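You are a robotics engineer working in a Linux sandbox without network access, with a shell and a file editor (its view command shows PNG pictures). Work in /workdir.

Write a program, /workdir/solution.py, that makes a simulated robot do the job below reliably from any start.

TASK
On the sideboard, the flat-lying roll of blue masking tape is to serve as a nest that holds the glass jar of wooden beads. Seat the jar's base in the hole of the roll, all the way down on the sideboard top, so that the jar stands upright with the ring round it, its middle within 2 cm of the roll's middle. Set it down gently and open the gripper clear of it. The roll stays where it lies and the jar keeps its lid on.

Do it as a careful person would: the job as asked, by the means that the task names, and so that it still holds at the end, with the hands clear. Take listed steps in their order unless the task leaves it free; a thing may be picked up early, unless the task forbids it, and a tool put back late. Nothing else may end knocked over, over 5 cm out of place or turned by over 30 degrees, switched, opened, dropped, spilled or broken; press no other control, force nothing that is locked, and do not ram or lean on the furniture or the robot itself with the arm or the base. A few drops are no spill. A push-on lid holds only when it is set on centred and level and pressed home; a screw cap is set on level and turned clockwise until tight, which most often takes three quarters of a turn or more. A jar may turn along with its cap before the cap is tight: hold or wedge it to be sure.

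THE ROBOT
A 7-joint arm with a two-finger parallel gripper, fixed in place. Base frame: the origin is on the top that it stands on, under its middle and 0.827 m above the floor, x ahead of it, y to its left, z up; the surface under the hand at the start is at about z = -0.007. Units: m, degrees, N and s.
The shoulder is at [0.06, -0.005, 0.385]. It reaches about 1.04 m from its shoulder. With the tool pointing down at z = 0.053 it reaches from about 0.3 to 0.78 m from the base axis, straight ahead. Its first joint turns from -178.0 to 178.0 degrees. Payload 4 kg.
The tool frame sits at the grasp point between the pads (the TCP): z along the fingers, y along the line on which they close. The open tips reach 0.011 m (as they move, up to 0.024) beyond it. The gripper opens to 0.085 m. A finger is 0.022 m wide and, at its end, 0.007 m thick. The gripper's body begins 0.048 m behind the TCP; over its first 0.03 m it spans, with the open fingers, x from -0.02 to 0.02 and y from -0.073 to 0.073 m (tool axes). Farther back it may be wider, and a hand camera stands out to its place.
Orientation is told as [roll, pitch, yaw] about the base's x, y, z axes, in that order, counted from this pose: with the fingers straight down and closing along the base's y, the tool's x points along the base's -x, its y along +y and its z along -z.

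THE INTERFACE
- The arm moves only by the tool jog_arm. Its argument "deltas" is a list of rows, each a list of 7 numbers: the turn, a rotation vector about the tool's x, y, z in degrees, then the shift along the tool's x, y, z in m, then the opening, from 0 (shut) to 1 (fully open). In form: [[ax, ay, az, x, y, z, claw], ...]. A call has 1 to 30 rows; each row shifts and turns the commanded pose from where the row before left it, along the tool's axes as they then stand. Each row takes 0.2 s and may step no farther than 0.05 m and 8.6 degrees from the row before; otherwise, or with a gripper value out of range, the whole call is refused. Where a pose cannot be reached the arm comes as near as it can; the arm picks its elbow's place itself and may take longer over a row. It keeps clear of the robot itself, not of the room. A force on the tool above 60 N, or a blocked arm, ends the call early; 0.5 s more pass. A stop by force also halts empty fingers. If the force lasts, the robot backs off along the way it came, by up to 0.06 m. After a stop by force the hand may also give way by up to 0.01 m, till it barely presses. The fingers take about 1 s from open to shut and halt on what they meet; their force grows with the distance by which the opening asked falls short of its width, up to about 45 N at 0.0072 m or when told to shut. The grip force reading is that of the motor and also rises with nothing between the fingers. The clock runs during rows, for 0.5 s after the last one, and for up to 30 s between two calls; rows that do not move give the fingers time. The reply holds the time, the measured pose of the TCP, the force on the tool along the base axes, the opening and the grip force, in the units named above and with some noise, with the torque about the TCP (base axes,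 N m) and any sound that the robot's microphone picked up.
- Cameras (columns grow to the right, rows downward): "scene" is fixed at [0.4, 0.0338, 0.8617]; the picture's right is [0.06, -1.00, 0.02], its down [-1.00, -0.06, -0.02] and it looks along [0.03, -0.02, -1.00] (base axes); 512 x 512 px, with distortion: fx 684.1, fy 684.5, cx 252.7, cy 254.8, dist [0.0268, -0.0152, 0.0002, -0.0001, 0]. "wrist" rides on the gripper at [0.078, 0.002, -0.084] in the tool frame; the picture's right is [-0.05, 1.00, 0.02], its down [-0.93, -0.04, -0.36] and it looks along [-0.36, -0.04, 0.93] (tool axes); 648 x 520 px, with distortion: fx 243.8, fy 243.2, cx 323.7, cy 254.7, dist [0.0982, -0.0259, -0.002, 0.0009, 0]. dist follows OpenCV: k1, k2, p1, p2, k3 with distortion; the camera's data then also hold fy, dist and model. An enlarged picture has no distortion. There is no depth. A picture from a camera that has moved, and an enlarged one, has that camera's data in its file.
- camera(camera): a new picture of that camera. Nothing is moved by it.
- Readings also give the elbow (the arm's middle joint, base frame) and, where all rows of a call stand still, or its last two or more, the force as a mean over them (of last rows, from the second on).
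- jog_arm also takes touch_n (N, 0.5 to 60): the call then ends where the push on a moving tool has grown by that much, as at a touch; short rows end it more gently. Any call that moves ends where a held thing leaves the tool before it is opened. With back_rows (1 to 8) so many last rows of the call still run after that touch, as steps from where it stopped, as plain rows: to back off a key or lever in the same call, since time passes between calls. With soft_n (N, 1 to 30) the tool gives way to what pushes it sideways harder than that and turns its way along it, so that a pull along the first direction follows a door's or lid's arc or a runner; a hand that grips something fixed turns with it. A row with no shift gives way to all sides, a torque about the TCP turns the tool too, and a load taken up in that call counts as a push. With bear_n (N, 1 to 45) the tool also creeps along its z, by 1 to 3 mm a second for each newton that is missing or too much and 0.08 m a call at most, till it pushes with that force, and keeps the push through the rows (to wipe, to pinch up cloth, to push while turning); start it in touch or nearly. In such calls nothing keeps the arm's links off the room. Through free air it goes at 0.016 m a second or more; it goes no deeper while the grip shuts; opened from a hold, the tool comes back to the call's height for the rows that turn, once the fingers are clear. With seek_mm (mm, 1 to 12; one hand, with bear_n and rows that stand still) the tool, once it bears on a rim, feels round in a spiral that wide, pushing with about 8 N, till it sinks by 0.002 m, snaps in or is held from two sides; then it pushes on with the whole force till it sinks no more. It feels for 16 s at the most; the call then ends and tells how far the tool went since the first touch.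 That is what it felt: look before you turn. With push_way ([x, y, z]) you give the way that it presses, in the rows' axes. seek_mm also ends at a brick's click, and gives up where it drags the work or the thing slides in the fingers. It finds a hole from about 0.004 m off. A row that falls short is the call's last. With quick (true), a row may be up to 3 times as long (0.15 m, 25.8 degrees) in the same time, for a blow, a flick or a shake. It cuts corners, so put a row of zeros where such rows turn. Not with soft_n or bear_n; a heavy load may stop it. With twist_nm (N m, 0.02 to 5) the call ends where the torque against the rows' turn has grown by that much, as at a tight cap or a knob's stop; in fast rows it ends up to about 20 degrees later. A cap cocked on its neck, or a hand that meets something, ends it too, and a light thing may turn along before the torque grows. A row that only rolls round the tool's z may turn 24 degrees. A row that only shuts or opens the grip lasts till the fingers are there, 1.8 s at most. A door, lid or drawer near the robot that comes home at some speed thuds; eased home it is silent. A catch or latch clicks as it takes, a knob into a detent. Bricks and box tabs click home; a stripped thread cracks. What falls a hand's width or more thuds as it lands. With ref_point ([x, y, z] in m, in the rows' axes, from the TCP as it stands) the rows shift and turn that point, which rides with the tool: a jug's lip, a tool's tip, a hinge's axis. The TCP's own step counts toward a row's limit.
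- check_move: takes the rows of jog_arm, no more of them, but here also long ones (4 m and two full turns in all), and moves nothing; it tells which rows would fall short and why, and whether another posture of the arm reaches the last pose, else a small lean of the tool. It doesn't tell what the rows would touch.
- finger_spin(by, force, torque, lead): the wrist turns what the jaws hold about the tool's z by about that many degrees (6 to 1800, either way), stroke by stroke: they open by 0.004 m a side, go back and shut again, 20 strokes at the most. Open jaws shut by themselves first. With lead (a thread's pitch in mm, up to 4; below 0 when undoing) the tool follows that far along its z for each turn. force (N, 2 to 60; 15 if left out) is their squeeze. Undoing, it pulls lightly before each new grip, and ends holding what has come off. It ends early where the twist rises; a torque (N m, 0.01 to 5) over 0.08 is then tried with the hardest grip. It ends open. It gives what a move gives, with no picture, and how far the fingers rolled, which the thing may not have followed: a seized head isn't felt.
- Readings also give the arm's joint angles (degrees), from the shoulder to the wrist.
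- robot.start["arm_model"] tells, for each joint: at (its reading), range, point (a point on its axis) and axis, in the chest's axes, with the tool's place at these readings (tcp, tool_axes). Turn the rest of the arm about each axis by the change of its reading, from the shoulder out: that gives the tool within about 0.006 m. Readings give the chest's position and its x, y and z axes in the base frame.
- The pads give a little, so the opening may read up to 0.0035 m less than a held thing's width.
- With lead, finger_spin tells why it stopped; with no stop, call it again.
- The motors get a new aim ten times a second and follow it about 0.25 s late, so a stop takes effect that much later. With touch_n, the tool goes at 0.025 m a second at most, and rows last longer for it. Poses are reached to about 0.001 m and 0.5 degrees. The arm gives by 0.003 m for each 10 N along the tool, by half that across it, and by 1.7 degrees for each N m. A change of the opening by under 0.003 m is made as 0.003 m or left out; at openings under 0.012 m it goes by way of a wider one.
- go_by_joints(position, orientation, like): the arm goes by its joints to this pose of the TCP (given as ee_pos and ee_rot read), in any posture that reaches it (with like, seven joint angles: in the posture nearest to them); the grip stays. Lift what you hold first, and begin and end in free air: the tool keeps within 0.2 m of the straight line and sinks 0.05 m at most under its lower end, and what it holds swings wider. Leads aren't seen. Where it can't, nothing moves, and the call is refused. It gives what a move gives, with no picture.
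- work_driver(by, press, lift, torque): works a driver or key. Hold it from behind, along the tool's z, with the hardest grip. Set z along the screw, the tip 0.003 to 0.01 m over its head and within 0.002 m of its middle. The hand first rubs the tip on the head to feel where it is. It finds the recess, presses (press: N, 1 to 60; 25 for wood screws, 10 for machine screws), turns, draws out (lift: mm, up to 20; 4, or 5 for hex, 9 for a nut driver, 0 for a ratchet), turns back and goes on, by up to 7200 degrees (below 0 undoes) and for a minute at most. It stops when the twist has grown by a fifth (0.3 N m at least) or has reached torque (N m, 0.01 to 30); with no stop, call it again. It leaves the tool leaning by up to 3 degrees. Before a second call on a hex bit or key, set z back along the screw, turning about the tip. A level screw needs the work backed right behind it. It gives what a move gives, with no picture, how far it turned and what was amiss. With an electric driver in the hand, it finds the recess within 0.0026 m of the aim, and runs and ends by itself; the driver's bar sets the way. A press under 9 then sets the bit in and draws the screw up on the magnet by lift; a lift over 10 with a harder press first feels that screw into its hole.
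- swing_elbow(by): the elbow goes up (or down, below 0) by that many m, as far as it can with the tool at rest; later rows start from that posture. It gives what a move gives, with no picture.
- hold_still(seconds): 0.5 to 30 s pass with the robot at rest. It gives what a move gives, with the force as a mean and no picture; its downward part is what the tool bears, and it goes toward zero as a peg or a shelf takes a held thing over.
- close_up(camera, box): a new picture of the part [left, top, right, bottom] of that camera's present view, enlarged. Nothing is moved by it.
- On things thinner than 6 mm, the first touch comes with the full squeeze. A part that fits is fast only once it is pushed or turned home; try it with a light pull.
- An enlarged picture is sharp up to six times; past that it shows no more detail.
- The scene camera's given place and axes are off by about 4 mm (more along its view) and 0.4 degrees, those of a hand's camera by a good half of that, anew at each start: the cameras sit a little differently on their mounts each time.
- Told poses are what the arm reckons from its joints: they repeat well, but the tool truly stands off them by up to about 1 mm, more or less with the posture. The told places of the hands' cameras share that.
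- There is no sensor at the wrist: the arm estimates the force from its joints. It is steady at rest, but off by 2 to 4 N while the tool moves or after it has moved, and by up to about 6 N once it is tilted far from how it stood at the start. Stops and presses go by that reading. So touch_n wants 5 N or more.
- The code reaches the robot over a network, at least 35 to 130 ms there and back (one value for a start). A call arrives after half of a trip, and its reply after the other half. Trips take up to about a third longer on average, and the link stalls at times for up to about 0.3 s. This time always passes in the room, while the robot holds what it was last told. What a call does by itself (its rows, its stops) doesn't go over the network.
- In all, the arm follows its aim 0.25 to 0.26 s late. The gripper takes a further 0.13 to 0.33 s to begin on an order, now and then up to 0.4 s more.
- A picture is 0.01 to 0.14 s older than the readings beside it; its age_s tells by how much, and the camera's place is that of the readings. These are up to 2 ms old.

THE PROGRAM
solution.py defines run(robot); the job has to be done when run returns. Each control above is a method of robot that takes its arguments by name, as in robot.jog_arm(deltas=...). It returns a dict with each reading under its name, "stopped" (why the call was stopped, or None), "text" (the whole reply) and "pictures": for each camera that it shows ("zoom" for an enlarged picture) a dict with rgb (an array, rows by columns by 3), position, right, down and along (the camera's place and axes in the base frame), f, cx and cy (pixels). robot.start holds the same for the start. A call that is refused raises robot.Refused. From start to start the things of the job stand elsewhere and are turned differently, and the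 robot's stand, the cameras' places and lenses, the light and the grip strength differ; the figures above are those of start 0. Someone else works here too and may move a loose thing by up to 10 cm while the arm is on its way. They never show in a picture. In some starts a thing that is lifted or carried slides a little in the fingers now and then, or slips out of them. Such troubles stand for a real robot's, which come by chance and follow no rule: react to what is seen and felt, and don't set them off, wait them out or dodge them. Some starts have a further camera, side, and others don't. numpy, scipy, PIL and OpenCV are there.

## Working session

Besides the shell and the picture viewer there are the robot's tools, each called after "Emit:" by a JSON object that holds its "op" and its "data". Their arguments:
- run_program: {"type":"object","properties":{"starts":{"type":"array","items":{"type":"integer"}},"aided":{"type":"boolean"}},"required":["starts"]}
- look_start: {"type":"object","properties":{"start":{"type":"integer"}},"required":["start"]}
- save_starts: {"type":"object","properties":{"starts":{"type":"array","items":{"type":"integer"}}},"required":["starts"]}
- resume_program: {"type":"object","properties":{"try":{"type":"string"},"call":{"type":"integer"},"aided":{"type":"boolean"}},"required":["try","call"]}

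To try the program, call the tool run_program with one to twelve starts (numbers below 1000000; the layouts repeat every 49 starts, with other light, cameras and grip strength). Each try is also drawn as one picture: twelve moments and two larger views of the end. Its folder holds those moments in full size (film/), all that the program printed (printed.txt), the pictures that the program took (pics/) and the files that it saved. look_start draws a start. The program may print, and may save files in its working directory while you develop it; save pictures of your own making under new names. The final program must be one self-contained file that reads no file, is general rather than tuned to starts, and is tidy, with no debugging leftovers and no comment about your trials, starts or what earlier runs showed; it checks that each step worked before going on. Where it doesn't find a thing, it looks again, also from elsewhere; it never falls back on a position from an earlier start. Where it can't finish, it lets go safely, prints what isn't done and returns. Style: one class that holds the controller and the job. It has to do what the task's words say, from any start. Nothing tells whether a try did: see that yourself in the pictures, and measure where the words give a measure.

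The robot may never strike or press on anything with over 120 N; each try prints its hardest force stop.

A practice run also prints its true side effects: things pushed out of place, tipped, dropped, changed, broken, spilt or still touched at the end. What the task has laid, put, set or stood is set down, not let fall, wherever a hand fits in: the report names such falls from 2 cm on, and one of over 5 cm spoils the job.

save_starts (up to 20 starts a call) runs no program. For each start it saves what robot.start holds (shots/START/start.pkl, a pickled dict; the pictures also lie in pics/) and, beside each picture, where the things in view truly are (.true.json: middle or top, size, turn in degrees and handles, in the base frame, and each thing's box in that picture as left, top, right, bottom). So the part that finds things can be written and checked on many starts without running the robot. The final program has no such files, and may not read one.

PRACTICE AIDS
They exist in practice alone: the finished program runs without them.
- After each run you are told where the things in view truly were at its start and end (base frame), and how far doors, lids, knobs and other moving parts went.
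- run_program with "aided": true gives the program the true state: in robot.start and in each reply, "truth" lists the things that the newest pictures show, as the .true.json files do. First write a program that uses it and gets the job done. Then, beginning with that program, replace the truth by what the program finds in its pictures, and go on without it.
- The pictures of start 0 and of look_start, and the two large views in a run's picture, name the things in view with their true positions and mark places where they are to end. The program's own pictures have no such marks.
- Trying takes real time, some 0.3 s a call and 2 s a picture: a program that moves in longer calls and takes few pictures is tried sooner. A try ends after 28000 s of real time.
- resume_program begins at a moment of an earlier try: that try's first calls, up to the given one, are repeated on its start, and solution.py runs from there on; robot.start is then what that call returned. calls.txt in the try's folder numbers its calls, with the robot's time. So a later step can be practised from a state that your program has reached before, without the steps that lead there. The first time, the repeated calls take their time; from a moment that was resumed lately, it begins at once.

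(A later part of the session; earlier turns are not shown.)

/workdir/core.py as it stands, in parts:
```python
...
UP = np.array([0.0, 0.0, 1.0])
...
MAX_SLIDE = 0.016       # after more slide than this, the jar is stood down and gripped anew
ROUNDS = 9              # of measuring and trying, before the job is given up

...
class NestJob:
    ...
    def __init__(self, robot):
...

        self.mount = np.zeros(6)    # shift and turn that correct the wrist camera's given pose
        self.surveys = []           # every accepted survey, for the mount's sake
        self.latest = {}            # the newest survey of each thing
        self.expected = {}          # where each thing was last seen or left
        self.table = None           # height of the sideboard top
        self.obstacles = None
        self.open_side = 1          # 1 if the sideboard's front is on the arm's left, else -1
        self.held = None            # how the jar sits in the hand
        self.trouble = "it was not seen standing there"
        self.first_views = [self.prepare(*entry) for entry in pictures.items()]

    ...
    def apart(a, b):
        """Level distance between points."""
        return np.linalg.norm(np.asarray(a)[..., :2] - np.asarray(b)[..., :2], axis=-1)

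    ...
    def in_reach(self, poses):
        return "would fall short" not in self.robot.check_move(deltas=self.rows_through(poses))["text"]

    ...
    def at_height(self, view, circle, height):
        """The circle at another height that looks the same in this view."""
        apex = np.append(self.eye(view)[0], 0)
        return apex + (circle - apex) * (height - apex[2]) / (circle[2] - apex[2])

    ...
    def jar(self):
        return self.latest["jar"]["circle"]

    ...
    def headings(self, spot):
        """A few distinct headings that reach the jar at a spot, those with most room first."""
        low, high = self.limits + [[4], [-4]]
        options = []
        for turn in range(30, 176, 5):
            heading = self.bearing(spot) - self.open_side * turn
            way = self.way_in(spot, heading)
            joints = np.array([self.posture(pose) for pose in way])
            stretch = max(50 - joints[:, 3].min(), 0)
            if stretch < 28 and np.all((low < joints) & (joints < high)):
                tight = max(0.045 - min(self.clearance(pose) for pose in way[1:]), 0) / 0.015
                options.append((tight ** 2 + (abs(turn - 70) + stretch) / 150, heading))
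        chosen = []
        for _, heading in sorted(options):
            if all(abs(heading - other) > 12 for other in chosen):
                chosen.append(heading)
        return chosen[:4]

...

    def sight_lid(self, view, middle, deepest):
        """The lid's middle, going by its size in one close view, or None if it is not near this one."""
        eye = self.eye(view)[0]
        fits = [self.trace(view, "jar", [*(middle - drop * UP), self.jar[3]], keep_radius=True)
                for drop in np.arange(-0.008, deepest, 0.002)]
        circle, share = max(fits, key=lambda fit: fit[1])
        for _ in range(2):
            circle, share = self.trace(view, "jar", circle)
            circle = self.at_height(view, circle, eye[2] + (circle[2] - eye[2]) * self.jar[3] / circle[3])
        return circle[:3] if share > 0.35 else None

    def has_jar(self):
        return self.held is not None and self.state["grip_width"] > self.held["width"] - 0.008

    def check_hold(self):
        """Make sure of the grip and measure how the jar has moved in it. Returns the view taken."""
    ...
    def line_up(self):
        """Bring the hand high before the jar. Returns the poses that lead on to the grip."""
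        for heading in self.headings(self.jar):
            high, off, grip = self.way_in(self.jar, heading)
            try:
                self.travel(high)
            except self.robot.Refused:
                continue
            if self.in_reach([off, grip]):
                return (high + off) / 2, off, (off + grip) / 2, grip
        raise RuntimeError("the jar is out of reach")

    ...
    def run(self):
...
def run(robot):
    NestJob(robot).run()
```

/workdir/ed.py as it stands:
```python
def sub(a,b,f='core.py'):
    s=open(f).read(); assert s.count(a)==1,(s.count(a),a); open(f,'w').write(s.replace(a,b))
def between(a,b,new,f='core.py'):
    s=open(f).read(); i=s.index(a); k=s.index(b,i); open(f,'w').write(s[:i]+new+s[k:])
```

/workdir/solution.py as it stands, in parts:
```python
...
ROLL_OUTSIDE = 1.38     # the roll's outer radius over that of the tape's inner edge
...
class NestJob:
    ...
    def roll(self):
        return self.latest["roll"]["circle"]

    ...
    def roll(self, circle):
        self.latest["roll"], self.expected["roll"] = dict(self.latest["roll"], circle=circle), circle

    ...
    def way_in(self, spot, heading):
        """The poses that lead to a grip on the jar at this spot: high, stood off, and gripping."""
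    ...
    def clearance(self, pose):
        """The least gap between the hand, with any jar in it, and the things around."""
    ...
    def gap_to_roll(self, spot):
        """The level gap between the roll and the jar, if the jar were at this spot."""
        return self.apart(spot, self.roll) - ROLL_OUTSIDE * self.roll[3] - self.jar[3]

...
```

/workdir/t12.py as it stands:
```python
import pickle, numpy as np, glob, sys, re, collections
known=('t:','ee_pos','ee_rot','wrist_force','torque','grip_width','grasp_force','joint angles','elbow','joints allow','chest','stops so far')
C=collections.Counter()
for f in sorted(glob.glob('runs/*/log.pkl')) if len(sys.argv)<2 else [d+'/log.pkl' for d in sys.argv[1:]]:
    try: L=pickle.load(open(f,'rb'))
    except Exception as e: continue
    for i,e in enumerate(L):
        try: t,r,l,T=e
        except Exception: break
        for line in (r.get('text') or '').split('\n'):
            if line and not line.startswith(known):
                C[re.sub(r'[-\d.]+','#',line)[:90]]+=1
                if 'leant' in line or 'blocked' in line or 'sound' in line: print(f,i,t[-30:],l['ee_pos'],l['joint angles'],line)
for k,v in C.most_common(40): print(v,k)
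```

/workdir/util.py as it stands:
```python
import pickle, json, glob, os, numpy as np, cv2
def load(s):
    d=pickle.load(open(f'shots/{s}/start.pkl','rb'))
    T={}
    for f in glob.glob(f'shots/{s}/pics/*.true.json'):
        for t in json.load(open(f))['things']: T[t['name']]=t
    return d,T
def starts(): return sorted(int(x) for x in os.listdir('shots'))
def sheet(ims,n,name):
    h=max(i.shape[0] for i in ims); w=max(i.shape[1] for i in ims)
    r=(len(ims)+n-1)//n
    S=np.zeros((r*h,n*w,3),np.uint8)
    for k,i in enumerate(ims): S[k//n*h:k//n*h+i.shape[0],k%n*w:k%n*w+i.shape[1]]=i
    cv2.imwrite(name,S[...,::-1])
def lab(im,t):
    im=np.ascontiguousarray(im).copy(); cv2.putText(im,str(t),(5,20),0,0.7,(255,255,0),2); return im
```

```bash
cd /workdir && cat shim.py t18.py ed.py mk.py t9.py; cat t15.py
```

```text
class _Spy:
    def __init__(s, robot):
        s._r = robot; s.start = robot.start; s.Refused = robot.Refused; s.log = []; s.last = robot.start; s.T = {}; s.job = None
        s.note('start', robot.start)
    def note(s, tag, rep):
        tr = rep.get('truth') or []
        for t in (tr['things'] if isinstance(tr, dict) else tr): s.T[t['name']] = t
        if 'ee_pos' in rep: s.last = rep
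        T = dict(s.T); j = s.job
        if j: T['_est'] = {**{k: v['circle'].copy() for k, v in j.latest.items()}, 'table': j.table, 'slide': j.held and j.held['slide'], 'mount': j.mount.copy(), 'heading': j.heading, 'lean': j.tilt or 0}
        s.log.append((tag, rep, {k: v for k, v in s.last.items() if k != 'pictures'}, T))
    def __getattr__(s, name):
        import sys
        def call(**kw):
            f = sys._getframe(1); names = []
            while f and f.f_code.co_name != 'run': names.append(f.f_code.co_name); f = f.f_back
            rep = getattr(s._r, name)(**kw); s.note('/'.join(names[::-1]), rep); return rep
        return call


def run(robot):
    import pickle
    spy = _Spy(robot); spy.job = NestJob(spy)
    try: spy.job.run()
    finally: pickle.dump(spy.log, open('log.pkl', 'wb'))
import pickle,numpy as np,sys,importlib,io,contextlib,cv2
from multiprocessing import Pool
from util import sheet,lab
class Rep:
    class Refused(Exception): pass
    def __init__(s,L): s.start=L[0][1]; s.it=iter(L[1:])
    def __getattr__(s,n): return lambda **k: next(s.it)[1]
def one(d):
    M=importlib.import_module('core' if d[5:8]>='023' else 'core_side1')
    L=pickle.load(open(d+'/log.pkl','rb')); out=[]; rng=np.random.default_rng(0)
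    class J(M.NestJob):
        def trace(s,*a,**k):
            s.r=super().trace(*a,**k); return s.r
        def sight_lid(s,v,m,dp):
            fs=[]
            if dp<.01:
                for _ in range(6):
                    o=np.append(s.direction(rng.uniform(0,360))*rng.uniform(.015,.1),0); super().sight_lid(v,m+o,dp); fs.append(s.r[1])
            r=super().sight_lid(v,m,dp); c,sh=s.r
            px=s.project(v,np.c_[c[:2]+c[3]*s.direction(np.arange(0,360,10)).T,np.full(36,c[2])]); im=v['rgb'].copy()
            for p in px: cv2.circle(im,tuple(np.round(p).astype(int)),1,(255,0,0),-1)
            out.append((sh,dp,fs,lab(im,f'{d[5:]} {sh:.2f} {dp}'))); return r
    with contextlib.redirect_stdout(io.StringIO()): J(Rep(L)).run()
    return out
if __name__=='__main__':
    with Pool(4) as p: R=p.map(one,sys.argv[1:])
    A=sum(R,[]); F=np.concatenate([a[2] for a in A]); print('false',np.percentile(F,[50,90,99,100]))
    print('true',np.sort([a[0] for a in A])[:20].round(2))
    sheet([a[3] for a in sorted([min(r,key=lambda a:a[0]) for r in R],key=lambda a:a[0])[:4]],2,'pics/a.png')
def sub(a,b,f='core.py'):
    s=open(f).read(); assert s.count(a)==1,(s.count(a),a); open(f,'w').write(s.replace(a,b))
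def between(a,b,new,f='core.py'):
    s=open(f).read(); i=s.index(a); k=s.index(b,i); open(f,'w').write(s[:i]+new+s[k:])
import sys
from util import load
F=eval(sys.argv[1]); L=[(load(s)[0]['ee_pos'][:2],f) for s,f in F.items()]
open('solution.py','w').write(open('core.py').read()+f'\nFAULTS={L!r}\n'+open('faults.py').read()+open('shim.py').read())
import sys,pickle,numpy as np
for d in sys.argv[1:]:
    L=pickle.load(open(d+'/log.pkl','rb')); print(d); z0=None; prev=0; show=0
    for i,(t,r,l,T) in enumerate(L):
        if t.endswith('pick_up/set_claw') or t.endswith('grip/set_claw'): z0=l['ee_pos'][2]-T['bead jar']['centre'][2]; prev=0; show=0; print('  grip',i,l['t'],l['grasp_force'],'tilt',T['_est']['lean'],np.round(l['joint angles']).astype(int))
        if 'check_hold' in t:
            e=T['_est']; j=T['bead jar']; n=L[i+1][3]['_est']['slide']; tr=l['ee_pos'][2]-j['centre'][2]-z0
            if abs(tr-prev)>.002 or (n is not None and abs(n-tr)>.002): show=2
            if show: print('  ',i,t[:-16][-24:],l['t'],'w',l['grip_width'],'g',l['grasp_force'],'slide',round(tr*1e3),'est',n and round(n*1e3,1),'J',j['centre'],j['tilt'],'off',np.round((np.array(j['centre'])-l['ee_pos'])[:2]*1e3,1)); show-=1
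            prev=tr
        if 'would fall' in r.get('text',''): print('  ',i,t,l['ee_pos'],l['joint angles'],r['text'][:500])
        if r.get('stopped') and 'lower' not in t: print('  ',i,t,l['ee_pos'],r['stopped'][:200])
import pickle,numpy as np,sys,importlib,io,contextlib,cv2
from multiprocessing import Pool
np.set_printoptions(precision=2,suppress=True,linewidth=200)
M=importlib.import_module(sys.argv[1])
class Rep:
    class Refused(Exception): pass
    def __init__(s,L): s.start=L[0][1]; s.it=iter(L[1:])
    def __getattr__(s,n): return lambda **k: next(s.it)[1]
def one(d):
    L=pickle.load(open(d+'/log.pkl','rb')); D=dict(find=[],cj=[],ch=[],share=[],blue=[],w=[],gl=[])
    class J(M.NestJob):
        def trace(s,*a,**k):
            r=super().trace(*a,**k); s.sh=r[1]
            if sys._getframe(1).f_code.co_name=='glimpse_roll': D['gl'].append(r[1])
            return r
        def find(s,v,n,m,span,*a):
            r=super().find(v,n,m,span,*a)
            if span<.2: D['find'].append(r[0])
            return r
        def sight_lid(s,v,m,dp):
            r=super().sight_lid(v,m,dp); D['share'].append(s.sh)
            D['cj' if dp<.01 else 'ch'].append(99 if r is None else s.apart(r,m)*1e3)
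            if dp<.01 and s.claw==0: D['w'].append((s.state['grip_width']-2*s.jar[3])*1e3)
            return r
        def check_roll(s,view):
            for side in (-1, 1):
                outward = s.direction(s.heading + side * np.linspace(95, 120, 9))
                x, y = (s.roll[i] + np.outer(outward[i], [1.12, 1.18, 1.24]) * s.roll[3] for i in (0, 1))
                red, _, blue = cv2.split(s.sample(view, x, y, s.roll[2])[0]); D['blue'].append(np.median(blue-red))
            super().check_roll(view)
        def lower(s):
            r=super().lower(); D.setdefault('low',[]).append((s.jar_base()[2]-s.table)*1e3); return r
    j=J(Rep(L))
    try:
        with contextlib.redirect_stdout(io.StringIO()): j.run()
    except Exception as e: print('ERR',repr(e))
    zs=[x['circle'][2] for x in j.surveys if x['name']=='jar']
    A=np.array
    return f"{d[5:]:12} find {np.sort(D['find'])[:3]} check_jar {A(D['cj']).round(1)} hold max {max(D['ch']):.1f} share min {min(D['share']):.2f} blue {A(D['blue'])} w {A(D['w']).round(1)} low {A(D['low']).round(1)} glimpse {max(D['gl']):.2f} dz {(zs[-1]-zs[0])*1e3:.1f}"
if __name__=='__main__':
    with Pool(4) as p:
        for r in p.imap(one,sys.argv[2:]): print(r)
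```

```bash
cd /workdir && ls runs && cat > t19.py <<'EOF'
import pickle,numpy as np,sys,importlib,io,contextlib,cv2,time
from multiprocessing import Pool
np.set_printoptions(precision=1,suppress=True,linewidth=200)
class Rep:
    class Refused(Exception): pass
    def __init__(s,L): s.start=L[0][1]; s.L=L; s.i=0
    def __getattr__(s,n):
        def f(**k):
            s.i+=1; return s.L[s.i][1]
        return f
def one(d):
    M=importlib.import_module('core_side3' if d[5:8]>='023' else 'core_side1')
    L=pickle.load(open(d+'/log.pkl','rb')); out=[]; UP=M.UP
    class J(M.NestJob):
        def trace(s,*a,**k):
            s.r=super().trace(*a,**k); return s.r
        def new(s,view,middle,deepest):
            eye = s.eye(view)[0]
            fits = [s.trace(view, "jar", [*(middle - drop * UP), s.jar[3]], keep_radius=True)
                for drop in np.arange(-0.008, deepest, 0.002)]
            res=[]
            for circle,share in sorted(fits,key=lambda f:-f[1])[:4]:
                for _ in range(2):
                    circle, share = s.trace(view, "jar", circle)
                    circle = s.at_height(view, circle, eye[2] + (circle[2] - eye[2]) * s.jar[3] / circle[3])
                res.append((circle,share))
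            return max(res,key=lambda f:f[1])
        def sight_lid(s,v,m,dp):
            c,sh2=s.new(v,m,dp)
            r=super().sight_lid(v,m,dp); sh=s.r[1]
            T=L[s.robot.i][3]; k=[n for n in T if 'lid' in n and 'jar' in n]
            t=T[k[0]] if k else T['bead jar']
            out.append((d[5:],s.robot.i,dp,sh,sh2,None if r is None else (r-t['centre'])*1e3,(c[:3]-t['centre'])*1e3)); return r
    try:
        with contextlib.redirect_stdout(io.StringIO()): J(Rep(L)).run()
    except Exception as e: print(d,'ERR',repr(e))
    return out
if __name__=='__main__':
    with Pool(4) as p: R=p.map(one,sys.argv[1:])
    for r in R:
        o=np.array([a[5] for a in r if a[5] is not None]); n=np.array([a[6] for a in r])
        print(r[0][0],'old dev',np.abs(o[3:]-np.median(o[3:],0)).max(0),'new dev',np.abs(n[3:]-np.median(n[3:],0)).max(0),'shares',round(min(a[3] for a in r),2),round(min(a[4] for a in r),2))
        for a in r:
            if a[5] is None or np.abs(a[5]-a[6]).max()>1: print('   ',a)
EOF
cp core.py core_side3.py; python t19.py runs/014* runs/015* runs/023*
```

```text
003_start7
004_start0
004_start16
004_start17
004_start21
004_start23
004_start4
005_start10
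005_start17
005_start31
005_start4
006_start15
007_start0
007_start10
007_start21
007_start23
007_start26
007_start31
008_start10
008_start26
008_start32
008_start4
009_start10
010_start16
010_start31
010_start32
010_start4
010_start8
011_start31
012_start31
013_start31
014_start0
014_start17
014_start21
014_start23
014_start5
014_start9
015_start24
015_start26
015_start27
015_start32
015_start33
015_start34
016_start24
016_start5
017_start1
017_start11
017_start2
017_start3
017_start6
017_start7
023_start175
023_start227
023_start276
023_start299
023_start59
023_start72
023_start75
014_start0 old dev [1.4 1.4 0.6] new dev [1.4 1.4 0.6] shares 0.76 0.77
014_start17 old dev [0.7 2.  0.7] new dev [0.7 2.  0.7] shares 0.69 0.7
014_start21 old dev [0.6 0.9 0.7] new dev [0.6 0.9 0.7] shares 0.78 0.78
014_start23 old dev [2.2 1.4 0.5] new dev [2.1 1.4 0.5] shares 0.71 0.71
014_start5 old dev [1.  0.5 0.9] new dev [1.  0.5 0.9] shares 0.8 0.8
014_start9 old dev [1.3 2.1 1.3] new dev [1.3 2.1 1.3] shares 0.57 0.61
015_start24 old dev [0.7 0.4 0.8] new dev [0.7 0.4 0.8] shares 0.82 0.82
015_start26 old dev [0.6 0.5 0.4] new dev [0.6 0.5 0.4] shares 0.82 0.82
015_start27 old dev [0.5 0.8 0.5] new dev [0.5 0.8 0.5] shares 0.78 0.78
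015_start32 old dev [0.5 0.6 0.7] new dev [0.5 0.6 0.7] shares 0.74 0.74
015_start33 old dev [1.  0.6 0.8] new dev [1.  0.6 0.8] shares 0.71 0.72
015_start34 old dev [1.7 1.4 0.7] new dev [1.6 1.4 0.7] shares 0.53 0.55
023_start175 old dev [0.6 0.7 0.5] new dev [0.6 0.8 0.5] shares 0.75 0.75
023_start227 old dev [2.1 1.2 0.9] new dev [1.5 1.2 0.8] shares 0.5 0.52
023_start276 old dev [1.5 1.2 0.5] new dev [1.4 1.1 0.5] shares 0.53 0.53
023_start299 old dev [1.  1.1 0.7] new dev [1.  1.1 0.7] shares 0.86 0.87
023_start59 old dev [1.1 1.7 1. ] new dev [1.1 1.7 1. ] shares 0.77 0.77
023_start72 old dev [1.  4.9 2.5] new dev [1.  0.5 0.9] shares 0.43 0.78
    ('023_start72', 32, 0.008, 0.43333333333333335, 0.8166666666666667, array([-0.4,  4. , 71. ]), array([ 0.4, -1.2, 68.4]))
023_start75 old dev [0.7 0.7 1. ] new dev [0.7 0.7 1. ] shares 0.93 0.93
```

```bash
cd /workdir && cat > e30.py <<'EOF'
from ed import *
between('    def sight_lid(', '    def has_jar(', '''    def sight_lid(self, view, middle, deepest):
        """The lid's middle, going by its size in one close view, or None if it is not near this one."""
        level, radius = self.eye(view)[0][2], self.jar[3]
        guesses = [self.trace(view, "jar", [*(middle - drop * UP), radius], keep_radius=True)
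                   for drop in np.arange(-0.008, deepest, 0.002)]
        fits = []
        for circle, share in sorted(guesses, key=lambda fit: -fit[1])[:4]:
            for _ in range(2):
                circle, share = self.trace(view, "jar", circle)
                circle = self.at_height(view, circle, level + (circle[2] - level) * radius / circle[3])
            fits.append((circle, share))
        circle, share = max(fits, key=lambda fit: fit[1])
        return circle[:3] if share > 0.35 else None

''')
sub('''        self.held = None            # how the jar sits in the hand
''','''        self.approaches = []        # the jar's place and the hand's heading at each try to grip it
        self.held = None            # how the jar sits in the hand
''')
sub('''        """A few distinct headings that reach the jar at a spot, those with most room first."""''',
'''        """A few distinct headings that reach the jar at a spot, roomy and untried ones first."""''')
sub('''                options.append((tight ** 2 + (abs(turn - 70) + stretch) / 150, heading))
''','''                tries = sum(self.apart(spot, place) < 0.005 and abs(heading - other) < 12
                            for place, other in self.approaches)
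                options.append((tight ** 2 + (abs(turn - 70) + stretch + 20 * tries) / 150, heading))
''')
sub('''            if self.in_reach([off, grip]):
''','''            if self.in_reach([off, grip]):
                self.approaches.append((self.jar, heading))
''')
EOF
python e30.py; awk 'length>108 {print FILENAME": "FNR": "length": "$0}' core.py; python - <<'EOF'
import re
s=open('/workdir/core.py').read()
for n in set(re.findall(r'^([A-Z_]+) =',s,re.M))|set(re.findall(r'def (\w+)',s)):
    if len(re.findall(r'\b'+n+r'\b',s))<2: print('unused',n)
EOF
```

```text
core.py: 416: 111:                 if score < 0.5 or sum(self.apart(hint, place) < 0.05 for place in tried) >= 1 + (score > 0.62):
core.py: 517: 109:             for other, (level, depth) in product((own - 1, (own + 1) % len(views)), enumerate(1 / nearness)):
core.py: 613: 111:         outside = np.c_[self.apart(balls, self.roll) - ROLL_OUTSIDE * self.roll[3], balls[:, 2] - self.roll[2]]
core.py: 656: 114:             across = np.array([start[1] - end[1], end[0] - start[0], 0, 0, 0]) / max(self.apart(start, end), 1e-6)
core.py: 810: 113:                 if self.gap_to_roll(spot) > 0.008 and self.clearance(self.way_in(spot, self.heading)[2]) > 0.012:
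unused __init__
```

```bash
cd /workdir && cat > e31.py <<'EOF'
from ed import *
sub('''                if score < 0.5 or sum(self.apart(hint, place) < 0.05 for place in tried) >= 1 + (score > 0.62):
                    continue
''','''                tries = sum(self.apart(hint, place) < 0.05 for place in tried)
                if score < 0.5 or tries >= (2 if score > 0.62 else 1):
                    continue
''')
sub('''            for other, (level, depth) in product((own - 1, (own + 1) % len(views)), enumerate(1 / nearness)):
''','''            neighbours = own - 1, (own + 1) % len(views)
            for other, (level, depth) in product(neighbours, enumerate(1 / nearness)):
''')
sub('''        outside = np.c_[self.apart(balls, self.roll) - ROLL_OUTSIDE * self.roll[3], balls[:, 2] - self.roll[2]]
        to_roll = np.linalg.norm(np.maximum(outside, 0), axis=1) - balls[:, 3]
''','''        beside = self.apart(balls, self.roll) - ROLL_OUTSIDE * self.roll[3]
        to_roll = np.hypot(*np.maximum([beside, balls[:, 2] - self.roll[2]], 0)) - balls[:, 3]
''')
sub('''            across = np.array([start[1] - end[1], end[0] - start[0], 0, 0, 0]) / max(self.apart(start, end), 1e-6)
            vias = [start + (end - start) * [along, along, 0, turned, 0] + aside * across
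''','''            way = end - start
            across = np.array([-way[1], way[0], 0, 0, 0]) / max(self.apart(start, end), 1e-6)
            vias = [start + way * [along, along, 0, turned, 0] + aside * across
''')
sub('''                if self.gap_to_roll(spot) > 0.008 and self.clearance(self.way_in(spot, self.heading)[2]) > 0.012:
''','''                grip = self.way_in(spot, self.heading)[2]
                if self.gap_to_roll(spot) > 0.008 and self.clearance(grip) > 0.012:
''')
EOF
python e31.py; python -c "import core"; cat faults.py; python mk.py "{12:('jar',0.04,-0.03),13:('slip',0.05),14:('roll',-0.03,0.03)}"; tail -50 solution.py | head -10
```

```text
_Base = NestJob
class NestJob(_Base):
    def __init__(s, robot):
        super().__init__(robot)
        key = tuple(np.round(robot.start['ee_pos'][:2], 2))
        s.fault = min(FAULTS, key=lambda f: np.hypot(f[0][0]-key[0], f[0][1]-key[1]))[1]; print('FAULT', s.fault)
    def pick_up(s):
        f = s.fault
        if f and f[0] in ('jar', 'roll'):
            s.fault = None
            c = s.latest[f[0]]['circle'] + [*f[1:], 0, 0]
            s.latest[f[0]], s.expected[f[0]] = dict(s.latest[f[0]], circle=c), c
        super().pick_up()
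    def keep_aloft(s, strict=True):
        f = s.fault
        if f and f[0] == 'slip' and s.jar_base()[2] > s.table + 0.02 and s.apart(s.jar_base(), s.roll) < f[1]:
            s.fault = None; print('loosen at', s.apart(s.jar_base(), s.roll))
            o = (s.state['grip_width'] + 0.004) / 0.085
            s.state = s.robot.jog_arm(deltas=[[0]*6+[o]]*2 + [[0]*7]*3)
        return super().keep_aloft(strict)
FAULTS=[([0.4151, 0.2105], ('jar', 0.04, -0.03)), ([0.4458, 0.221], ('slip', 0.05)), ([0.5735, 0.1144], ('roll', -0.03, 0.03))]


_Base = NestJob
class NestJob(_Base):
    def __init__(s, robot):
        super().__init__(robot)
        key = tuple(np.round(robot.start['ee_pos'][:2], 2))
        s.fault = min(FAULTS, key=lambda f: np.hypot(f[0][0]-key[0], f[0][1]-key[1]))[1]; print('FAULT', s.fault)
    def pick_up(s):
```

Emit:
{"op": "run_program", "data": {"starts": [12,13,14], "aided": true}}

```text
start 12: the program ran to its end; ended at 137 s after 99 calls; force stops 0; side effects: none; picture: runs/024_start12/film.png
truly, at the start (base frame, m): bead jar middle [0.404, 0.133, 0.051], turned 136.0 degrees; sideboard top top [0.159, -0.052, -0.008], turned -173.0 degrees; lid middle [0.404, 0.133, 0.112], turned 136.0 degrees; masking tape middle [0.624, 0.158, 0.005], turned -83.0 degrees; kitchen scale tare button middle [0.368, -0.018, 0.012], slid to -0.0 (shut 0.0, open 0.002); notions chest top right drawer middle [0.638, -0.062, 0.142], slid to 0.0 (shut 0.0, open 0.113); notions chest middle right drawer middle [0.638, -0.062, 0.081], slid to 0.0 (shut 0.0, open 0.113); small bowl middle [0.427, -0.107, 0.034], turned -88.0 degrees; kitchen scale middle [0.427, -0.105, 0.001], turned -178.0 degrees; notions chest top left drawer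 middle [0.755, -0.021, 0.142], slid to 0.0 (shut 0.0, open 0.113); notions chest middle [0.699, -0.048, 0.089], turned -70.0 degrees
truly, at the end (base frame, m): bead jar middle [0.623, 0.158, 0.051], turned 131.0 degrees; sideboard top top [0.159, -0.052, -0.008], turned -173.0 degrees; lid middle [0.623, 0.158, 0.112], turned 131.0 degrees; notions chest top right drawer middle [0.638, -0.062, 0.142], slid to 0.0 (shut 0.0, open 0.113); masking tape middle [0.624, 0.158, 0.005], turned -83.0 degrees; notions chest top left drawer middle [0.755, -0.021, 0.142], slid to 0.0 (shut 0.0, open 0.113); notions chest middle right drawer middle [0.638, -0.062, 0.081], slid to 0.0 (shut 0.0, open 0.113); notions chest middle [0.699, -0.048, 0.089], turned -70.0 degrees; notions chest middle left drawer middle [0.755, -0.021, 0.081], slid to 0.0 (shut 0.0, open 0.113); notions chest bottom right drawer middle [0.638, -0.062, 0.019], slid to 0.0 (shut 0.0, open 0.113); notions chest bottom left drawer middle [0.755, -0.021, 0.019], slid to 0.0 (shut 0.0, open 0.113); kitchen scale tare button middle [0.368, -0.018, 0.012], slid to -0.0 (shut 0.0, open 0.002); small bowl middle [0.427, -0.107, 0.034], turned -88.0 degrees
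truly, parts that move: kitchen scale tare button slides from 0 (shut) to 2 (open) mm: -0 at the start, -0 to -0 on the way, -0 at the end; notions chest top right drawer slides from 0 (shut) to 113 (open) mm: 0 at the start, 0 to 0 on the way, 0 at the end; notions chest middle right drawer slides from 0 (shut) to 113 (open) mm: 0 at the start, 0 to 0 on the way, 0 at the end; notions chest top left drawer slides from 0 (shut) to 113 (open) mm: 0 at the start, 0 to 0 on the way, 0 at the end; notions chest middle left drawer slides from 0 (shut) to 113 (open) mm: 0 at the start, 0 to 0 on the way, 0 at the end; notions chest bottom right drawer slides from 0 (shut) to 113 (open) mm: 0 at the start, 0 to 0 on the way, 0 at the end; notions chest bottom left drawer slides from 0 (shut) to 113 (open) mm: 0 at the start, 0 to 0 on the way, 0 at the end; top sideboard drawer slides from 0 (shut) to 316 (open) mm: 0 at the start, 0 to 0 on the way, 0 at the end
FAULT ('jar', 0.04, -0.03)
Setback: the jar is no longer seen where it was measured.
Done: the jar stands in the roll, 1 mm off its middle.

start 13: the program ran to its end; ended at 99 s after 75 calls; force stops 0; side effects: none; picture: runs/024_start13/film.png
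truly, at the start (base frame, m): bead jar middle [0.462, 0.117, 0.055], turned -7.0 degrees; sideboard top top [0.12, -0.058, -0.001], turned -178.0 degrees; lid middle [0.462, 0.117, 0.113], turned -7.0 degrees; kitchen scale tare button middle [0.363, -0.015, 0.017], slid to -0.0 (shut 0.0, open 0.002); masking tape middle [0.643, 0.026, 0.011], turned -88.0 degrees; small bowl middle [0.409, -0.105, 0.039], turned -95.0 degrees; notions chest top right drawer middle [0.599, -0.134, 0.141], slid to 0.0 (shut 0.0, open 0.107); kitchen scale middle [0.409, -0.103, 0.008], turned 175.0 degrees; notions chest middle right drawer middle [0.599, -0.134, 0.083], slid to 0.0 (shut 0.0, open 0.107)
truly, at the end (base frame, m): bead jar middle [0.643, 0.028, 0.055], turned -21.0 degrees; sideboard top top [0.12, -0.058, -0.001], turned -178.0 degrees; lid middle [0.643, 0.028, 0.113], turned -21.0 degrees; notions chest top right drawer middle [0.599, -0.134, 0.141], slid to 0.0 (shut 0.0, open 0.107); notions chest top left drawer middle [0.717, -0.13, 0.141], slid to 0.0 (shut 0.0, open 0.107); notions chest middle right drawer middle [0.599, -0.134, 0.083], slid to 0.0 (shut 0.0, open 0.107); masking tape middle [0.642, 0.026, 0.011], turned -88.0 degrees; notions chest middle [0.658, -0.138, 0.09], turned -88.0 degrees; notions chest middle left drawer middle [0.717, -0.13, 0.083], slid to 0.0 (shut 0.0, open 0.107); notions chest bottom right drawer middle [0.599, -0.134, 0.025], slid to 0.0 (shut 0.0, open 0.107); notions chest bottom left drawer middle [0.717, -0.13, 0.025], slid to 0.0 (shut 0.0, open 0.107); small bowl middle [0.409, -0.105, 0.039], turned -95.0 degrees; kitchen scale tare button middle [0.363, -0.015, 0.017], slid to -0.0 (shut 0.0, open 0.002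); kitchen scale middle [0.409, -0.103, 0.008], turned 175.0 degrees
truly, parts that move: kitchen scale tare button slides from 0 (shut) to 2 (open) mm: -0 at the start, -0 to -0 on the way, -0 at the end; notions chest top right drawer slides from 0 (shut) to 107 (open) mm: 0 at the start, 0 to 0 on the way, 0 at the end; notions chest middle right drawer slides from 0 (shut) to 107 (open) mm: 0 at the start, 0 to 0 on the way, 0 at the end; notions chest top left drawer slides from 0 (shut) to 107 (open) mm: 0 at the start, 0 to 0 on the way, 0 at the end; notions chest middle left drawer slides from 0 (shut) to 107 (open) mm: 0 at the start, 0 to 0 on the way, 0 at the end; notions chest bottom right drawer slides from 0 (shut) to 107 (open) mm: 0 at the start, 0 to 0 on the way, 0 at the end; notions chest bottom left drawer slides from 0 (shut) to 107 (open) mm: 0 at the start, 0 to 0 on the way, 0 at the end; top sideboard drawer slides from 0 (shut) to 300 (open) mm: 0 at the start, 0 to 0 on the way, 0 at the end
FAULT ('slip', 0.05)
loosen at 0.03366133826976026
Done: the jar stands in the roll, 2 mm off its middle.

start 14: the program ran to its end; ended at 379 s after 288 calls; force stops 0; side effects: none; picture: runs/024_start14/film.png
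truly, at the start (base frame, m): bead jar middle [0.43, 0.058, 0.05], turned 58.0 degrees; sideboard top top [0.159, -0.091, -0.005], turned 176.0 degrees; lid middle [0.43, 0.058, 0.108], turned 58.0 degrees; masking tape middle [0.584, -0.061, 0.007], turned -94.0 degrees; notions chest top right drawer middle [0.62, -0.217, 0.136], slid to 0.0 (shut 0.0, open 0.106); notions chest middle right drawer middle [0.62, -0.217, 0.078], slid to 0.0 (shut 0.0, open 0.106); notions chest top left drawer middle [0.736, -0.226, 0.136], slid to 0.0 (shut 0.0, open 0.106); notions chest middle [0.677, -0.227, 0.086], turned -94.0 degrees; small bowl middle [0.395, -0.175, 0.035], turned -74.0 degrees; notions chest bottom right drawer middle [0.62, -0.217, 0.021], slid to 0.0 (shut 0.0, open 0.106); notions chest middle left drawer middle [0.736, -0.226, 0.078], slid to 0.0 (shut 0.0, open 0.106); kitchen scale tare button middle [0.321, -0.107, 0.014], slid to -0.0 (shut 0.0, open 0.002); kitchen scale middle [0.394, -0.173, 0.004], turned -164.0 degrees
truly, at the end (base frame, m): bead jar middle [0.583, -0.06, 0.05], turned 17.0 degrees; sideboard top top [0.159, -0.091, -0.005], turned 176.0 degrees; lid middle [0.583, -0.06, 0.108], turned 17.0 degrees; notions chest top right drawer middle [0.62, -0.217, 0.136], slid to 0.0 (shut 0.0, open 0.106); notions chest middle right drawer middle [0.62, -0.217, 0.078], slid to 0.0 (shut 0.0, open 0.106); masking tape middle [0.584, -0.061, 0.007], turned -94.0 degrees; notions chest top left drawer middle [0.736, -0.226, 0.136], slid to 0.0 (shut 0.0, open 0.106); notions chest middle [0.677, -0.227, 0.086], turned -94.0 degrees; notions chest middle left drawer middle [0.736, -0.226, 0.078], slid to 0.0 (shut 0.0, open 0.106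); notions chest bottom right drawer middle [0.62, -0.217, 0.021], slid to 0.0 (shut 0.0, open 0.106); small bowl middle [0.395, -0.175, 0.035], turned -74.0 degrees; notions chest bottom left drawer middle [0.736, -0.226, 0.021], slid to 0.0 (shut 0.0, open 0.106); kitchen scale middle [0.394, -0.173, 0.004], turned -164.0 degrees; kitchen scale tare button middle [0.321, -0.107, 0.014], slid to -0.0 (shut 0.0, open 0.002)
truly, parts that move: notions chest top right drawer slides from 0 (shut) to 106 (open) mm: 0 at the start, 0 to 0 on the way, 0 at the end; notions chest middle right drawer slides from 0 (shut) to 106 (open) mm: 0 at the start, 0 to 0 on the way, 0 at the end; notions chest top left drawer slides from 0 (shut) to 106 (open) mm: 0 at the start, 0 to 0 on the way, 0 at the end; notions chest bottom right drawer slides from 0 (shut) to 106 (open) mm: 0 at the start, 0 to 0 on the way, 0 at the end; notions chest middle left drawer slides from 0 (shut) to 106 (open) mm: 0 at the start, 0 to 0 on the way, 0 at the end; kitchen scale tare button slides from 0 (shut) to 2 (open) mm: -0 at the start, -0 to -0 on the way, -0 at the end; notions chest bottom left drawer slides from 0 (shut) to 106 (open) mm: 0 at the start, 0 to 0 on the way, 0 at the end; top sideboard drawer slides from 0 (shut) to 295 (open) mm: 0 at the start, 0 to 0 on the way, 0 at the end
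FAULT ('roll', -0.03, 0.03)
Setback: the jar has slipped in the fingers.
Setback: the jar has slipped in the fingers.
Setback: the jar has slipped in the fingers.
Setback: the jar has slipped in the fingers.
Done: the jar stands in the roll, 1 mm off its middle.
```

```bash
cd /workdir && python t9.py runs/024_start14 runs/024_start13; python t12.py runs/024*
```

```text
runs/024_start14
  grip 33 53.0 41.1 tilt 72.0 [  61   80    8  104 -121  -62    0]
   38 ry/keep_aloft/keep_aloft 55.1 w 0.066 g 39.0 slide 26 est 26.9 J [0.429, 0.059, 0.059] 0 off [ 1.  -1.7]
   40 attempt/stand_down/lower 57.2 w 0.066 g 37.6 slide 27 est None J [0.43, 0.059, 0.051] 0 off [ 1.5 -2.1]
  grip 80 118.5 41.0 tilt 72.0 [  54   81    7   92 -133  -72   11]
   85 ry/keep_aloft/keep_aloft 121.5 w 0.066 g 40.7 slide 37 est 38.9 J [0.428, 0.06, 0.051] 1 off [-0.5 -0.9]
   87 attempt/stand_down/lower 122.8 w 0.0655 g 41.2 slide 37 est None J [0.428, 0.06, 0.051] 1 off [-0.6 -0.7]
  grip 127 184.8 40.9 tilt 72.0 [  69   83   11  116 -104  -55  -16]
   134 ry/keep_aloft/keep_aloft 189.2 w 0.0653 g 39.2 slide 3 est 2.3 J [0.506, -0.001, 0.084] 1 off [ 1.4 -2.9]
   136 ry/keep_aloft/keep_aloft 190.4 w 0.0653 g 39.9 slide 3 est 2.2 J [0.519, -0.01, 0.084] 1 off [ 0.8 -1.7]
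   146 ry/keep_aloft/keep_aloft 196.4 w 0.0653 g 39.9 slide 12 est 10.2 J [0.583, -0.059, 0.074] 3 off [-0.8 -1.3]
   148 ry/keep_aloft/keep_aloft 197.7 w 0.0653 g 39.2 slide 13 est 12.3 J [0.583, -0.059, 0.084] 4 off [-0.1 -0.7]
  grip 204 272.6 41.3 tilt 72.0 [  44   81   10   90 -123  -68   13]
   209 ry/keep_aloft/keep_aloft 275.5 w 0.066 g 40.4 slide 22 est 22.0 J [0.506, -0.002, 0.065] 1 off [ 0.3 -2.9]
   211 attempt/stand_down/lower 278.1 w 0.066 g 40.2 slide 22 est None J [0.506, -0.002, 0.051] 1 off [ 0.9 -2.7]
  grip 251 339.7 41.4 tilt 72.0 [  49   81   11  104 -107  -60   -1]
   264 ry/keep_aloft/keep_aloft 346.7 w 0.0667 g 40.1 slide 3 est 2.5 J [0.558, -0.041, 0.084] 0 off [ 1.2 -2. ]
   266 ry/keep_aloft/keep_aloft 348.0 w 0.0667 g 40.4 slide 3 est 2.1 J [0.571, -0.051, 0.084] 0 off [ 0.3 -2.3]
runs/024_start13
  grip 33 52.3 31.3 tilt 72.0 [  64   80    8   99 -118  -65    5]
   49 ry/keep_aloft/keep_aloft 64.2 w 0.0672 g 30.9 slide 13 est 12.6 J [0.612, 0.043, 0.079] 0 off [ 0.5 -0.9]
   51 ry/keep_aloft/keep_aloft 65.4 w 0.0672 g 31.1 slide 13 est 12.6 J [0.612, 0.043, 0.091] 0 off [ 0.3 -0.9]
213 taken
18 mean force: [#, #, #]
16 every row is in reach
7 stopped in row #: the force on the tool changed by as much as was asked; the commanded pos
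```

View /workdir/runs/024_start14/film.png

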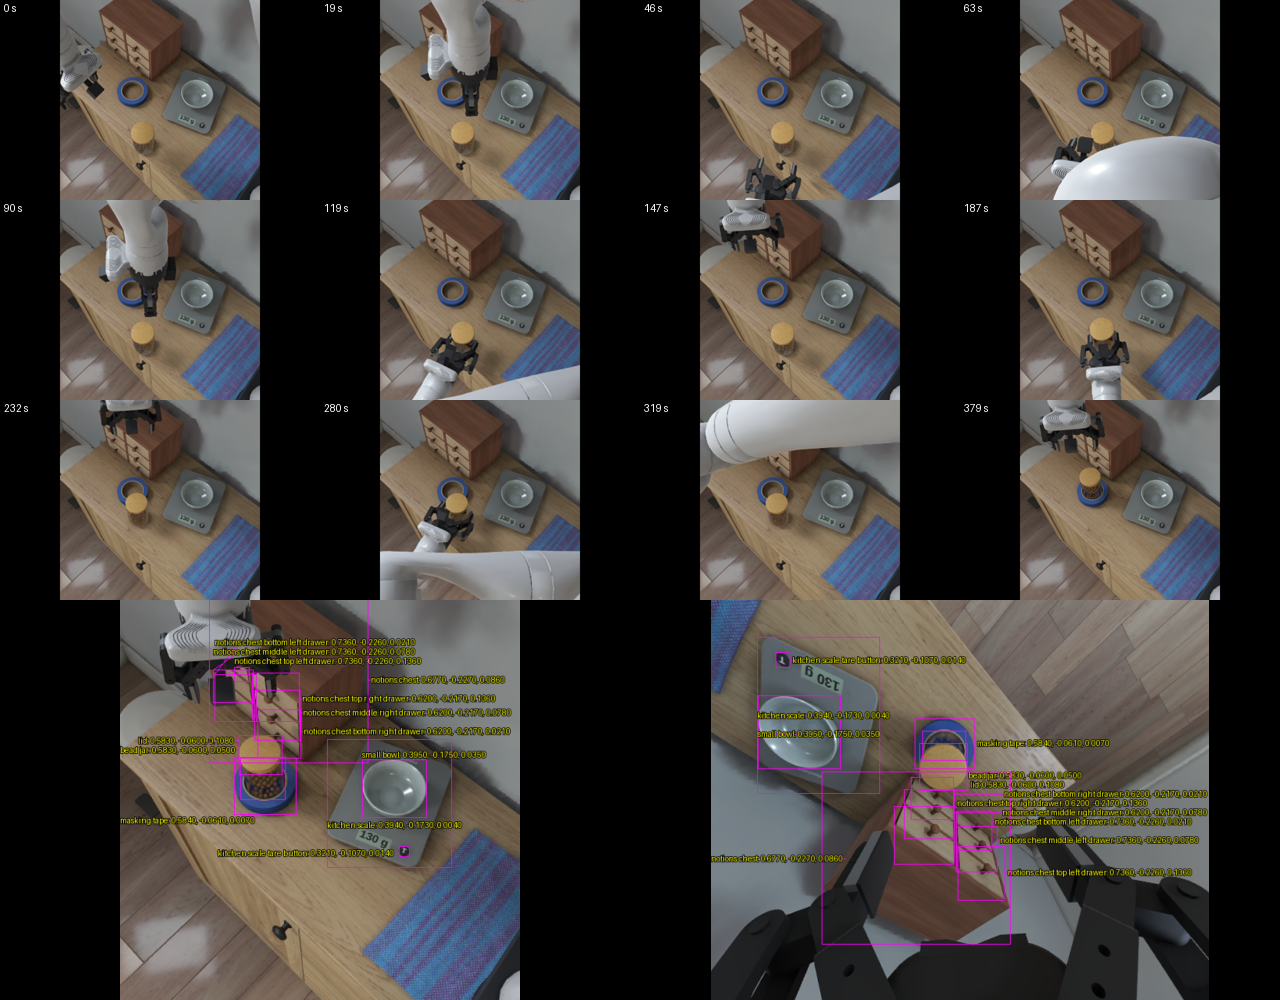

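```bash
cd /workdir && python - <<'EOF'
from ed import *
sub("ROUNDS = 9              #","ROUNDS = 14             #")
print([ (s,s%49) for s in (1037,2019,3004,4034,5016,6046,7027,8009,9041,10024,11054,12035)])
EOF
cat core.py shim.py > solution.py
```

```text
[(1037, 8), (2019, 10), (3004, 15), (4034, 16), (5016, 18), (6046, 19), (7027, 20), (8009, 22), (9041, 25), (10024, 28), (11054, 29), (12035, 30)]
```

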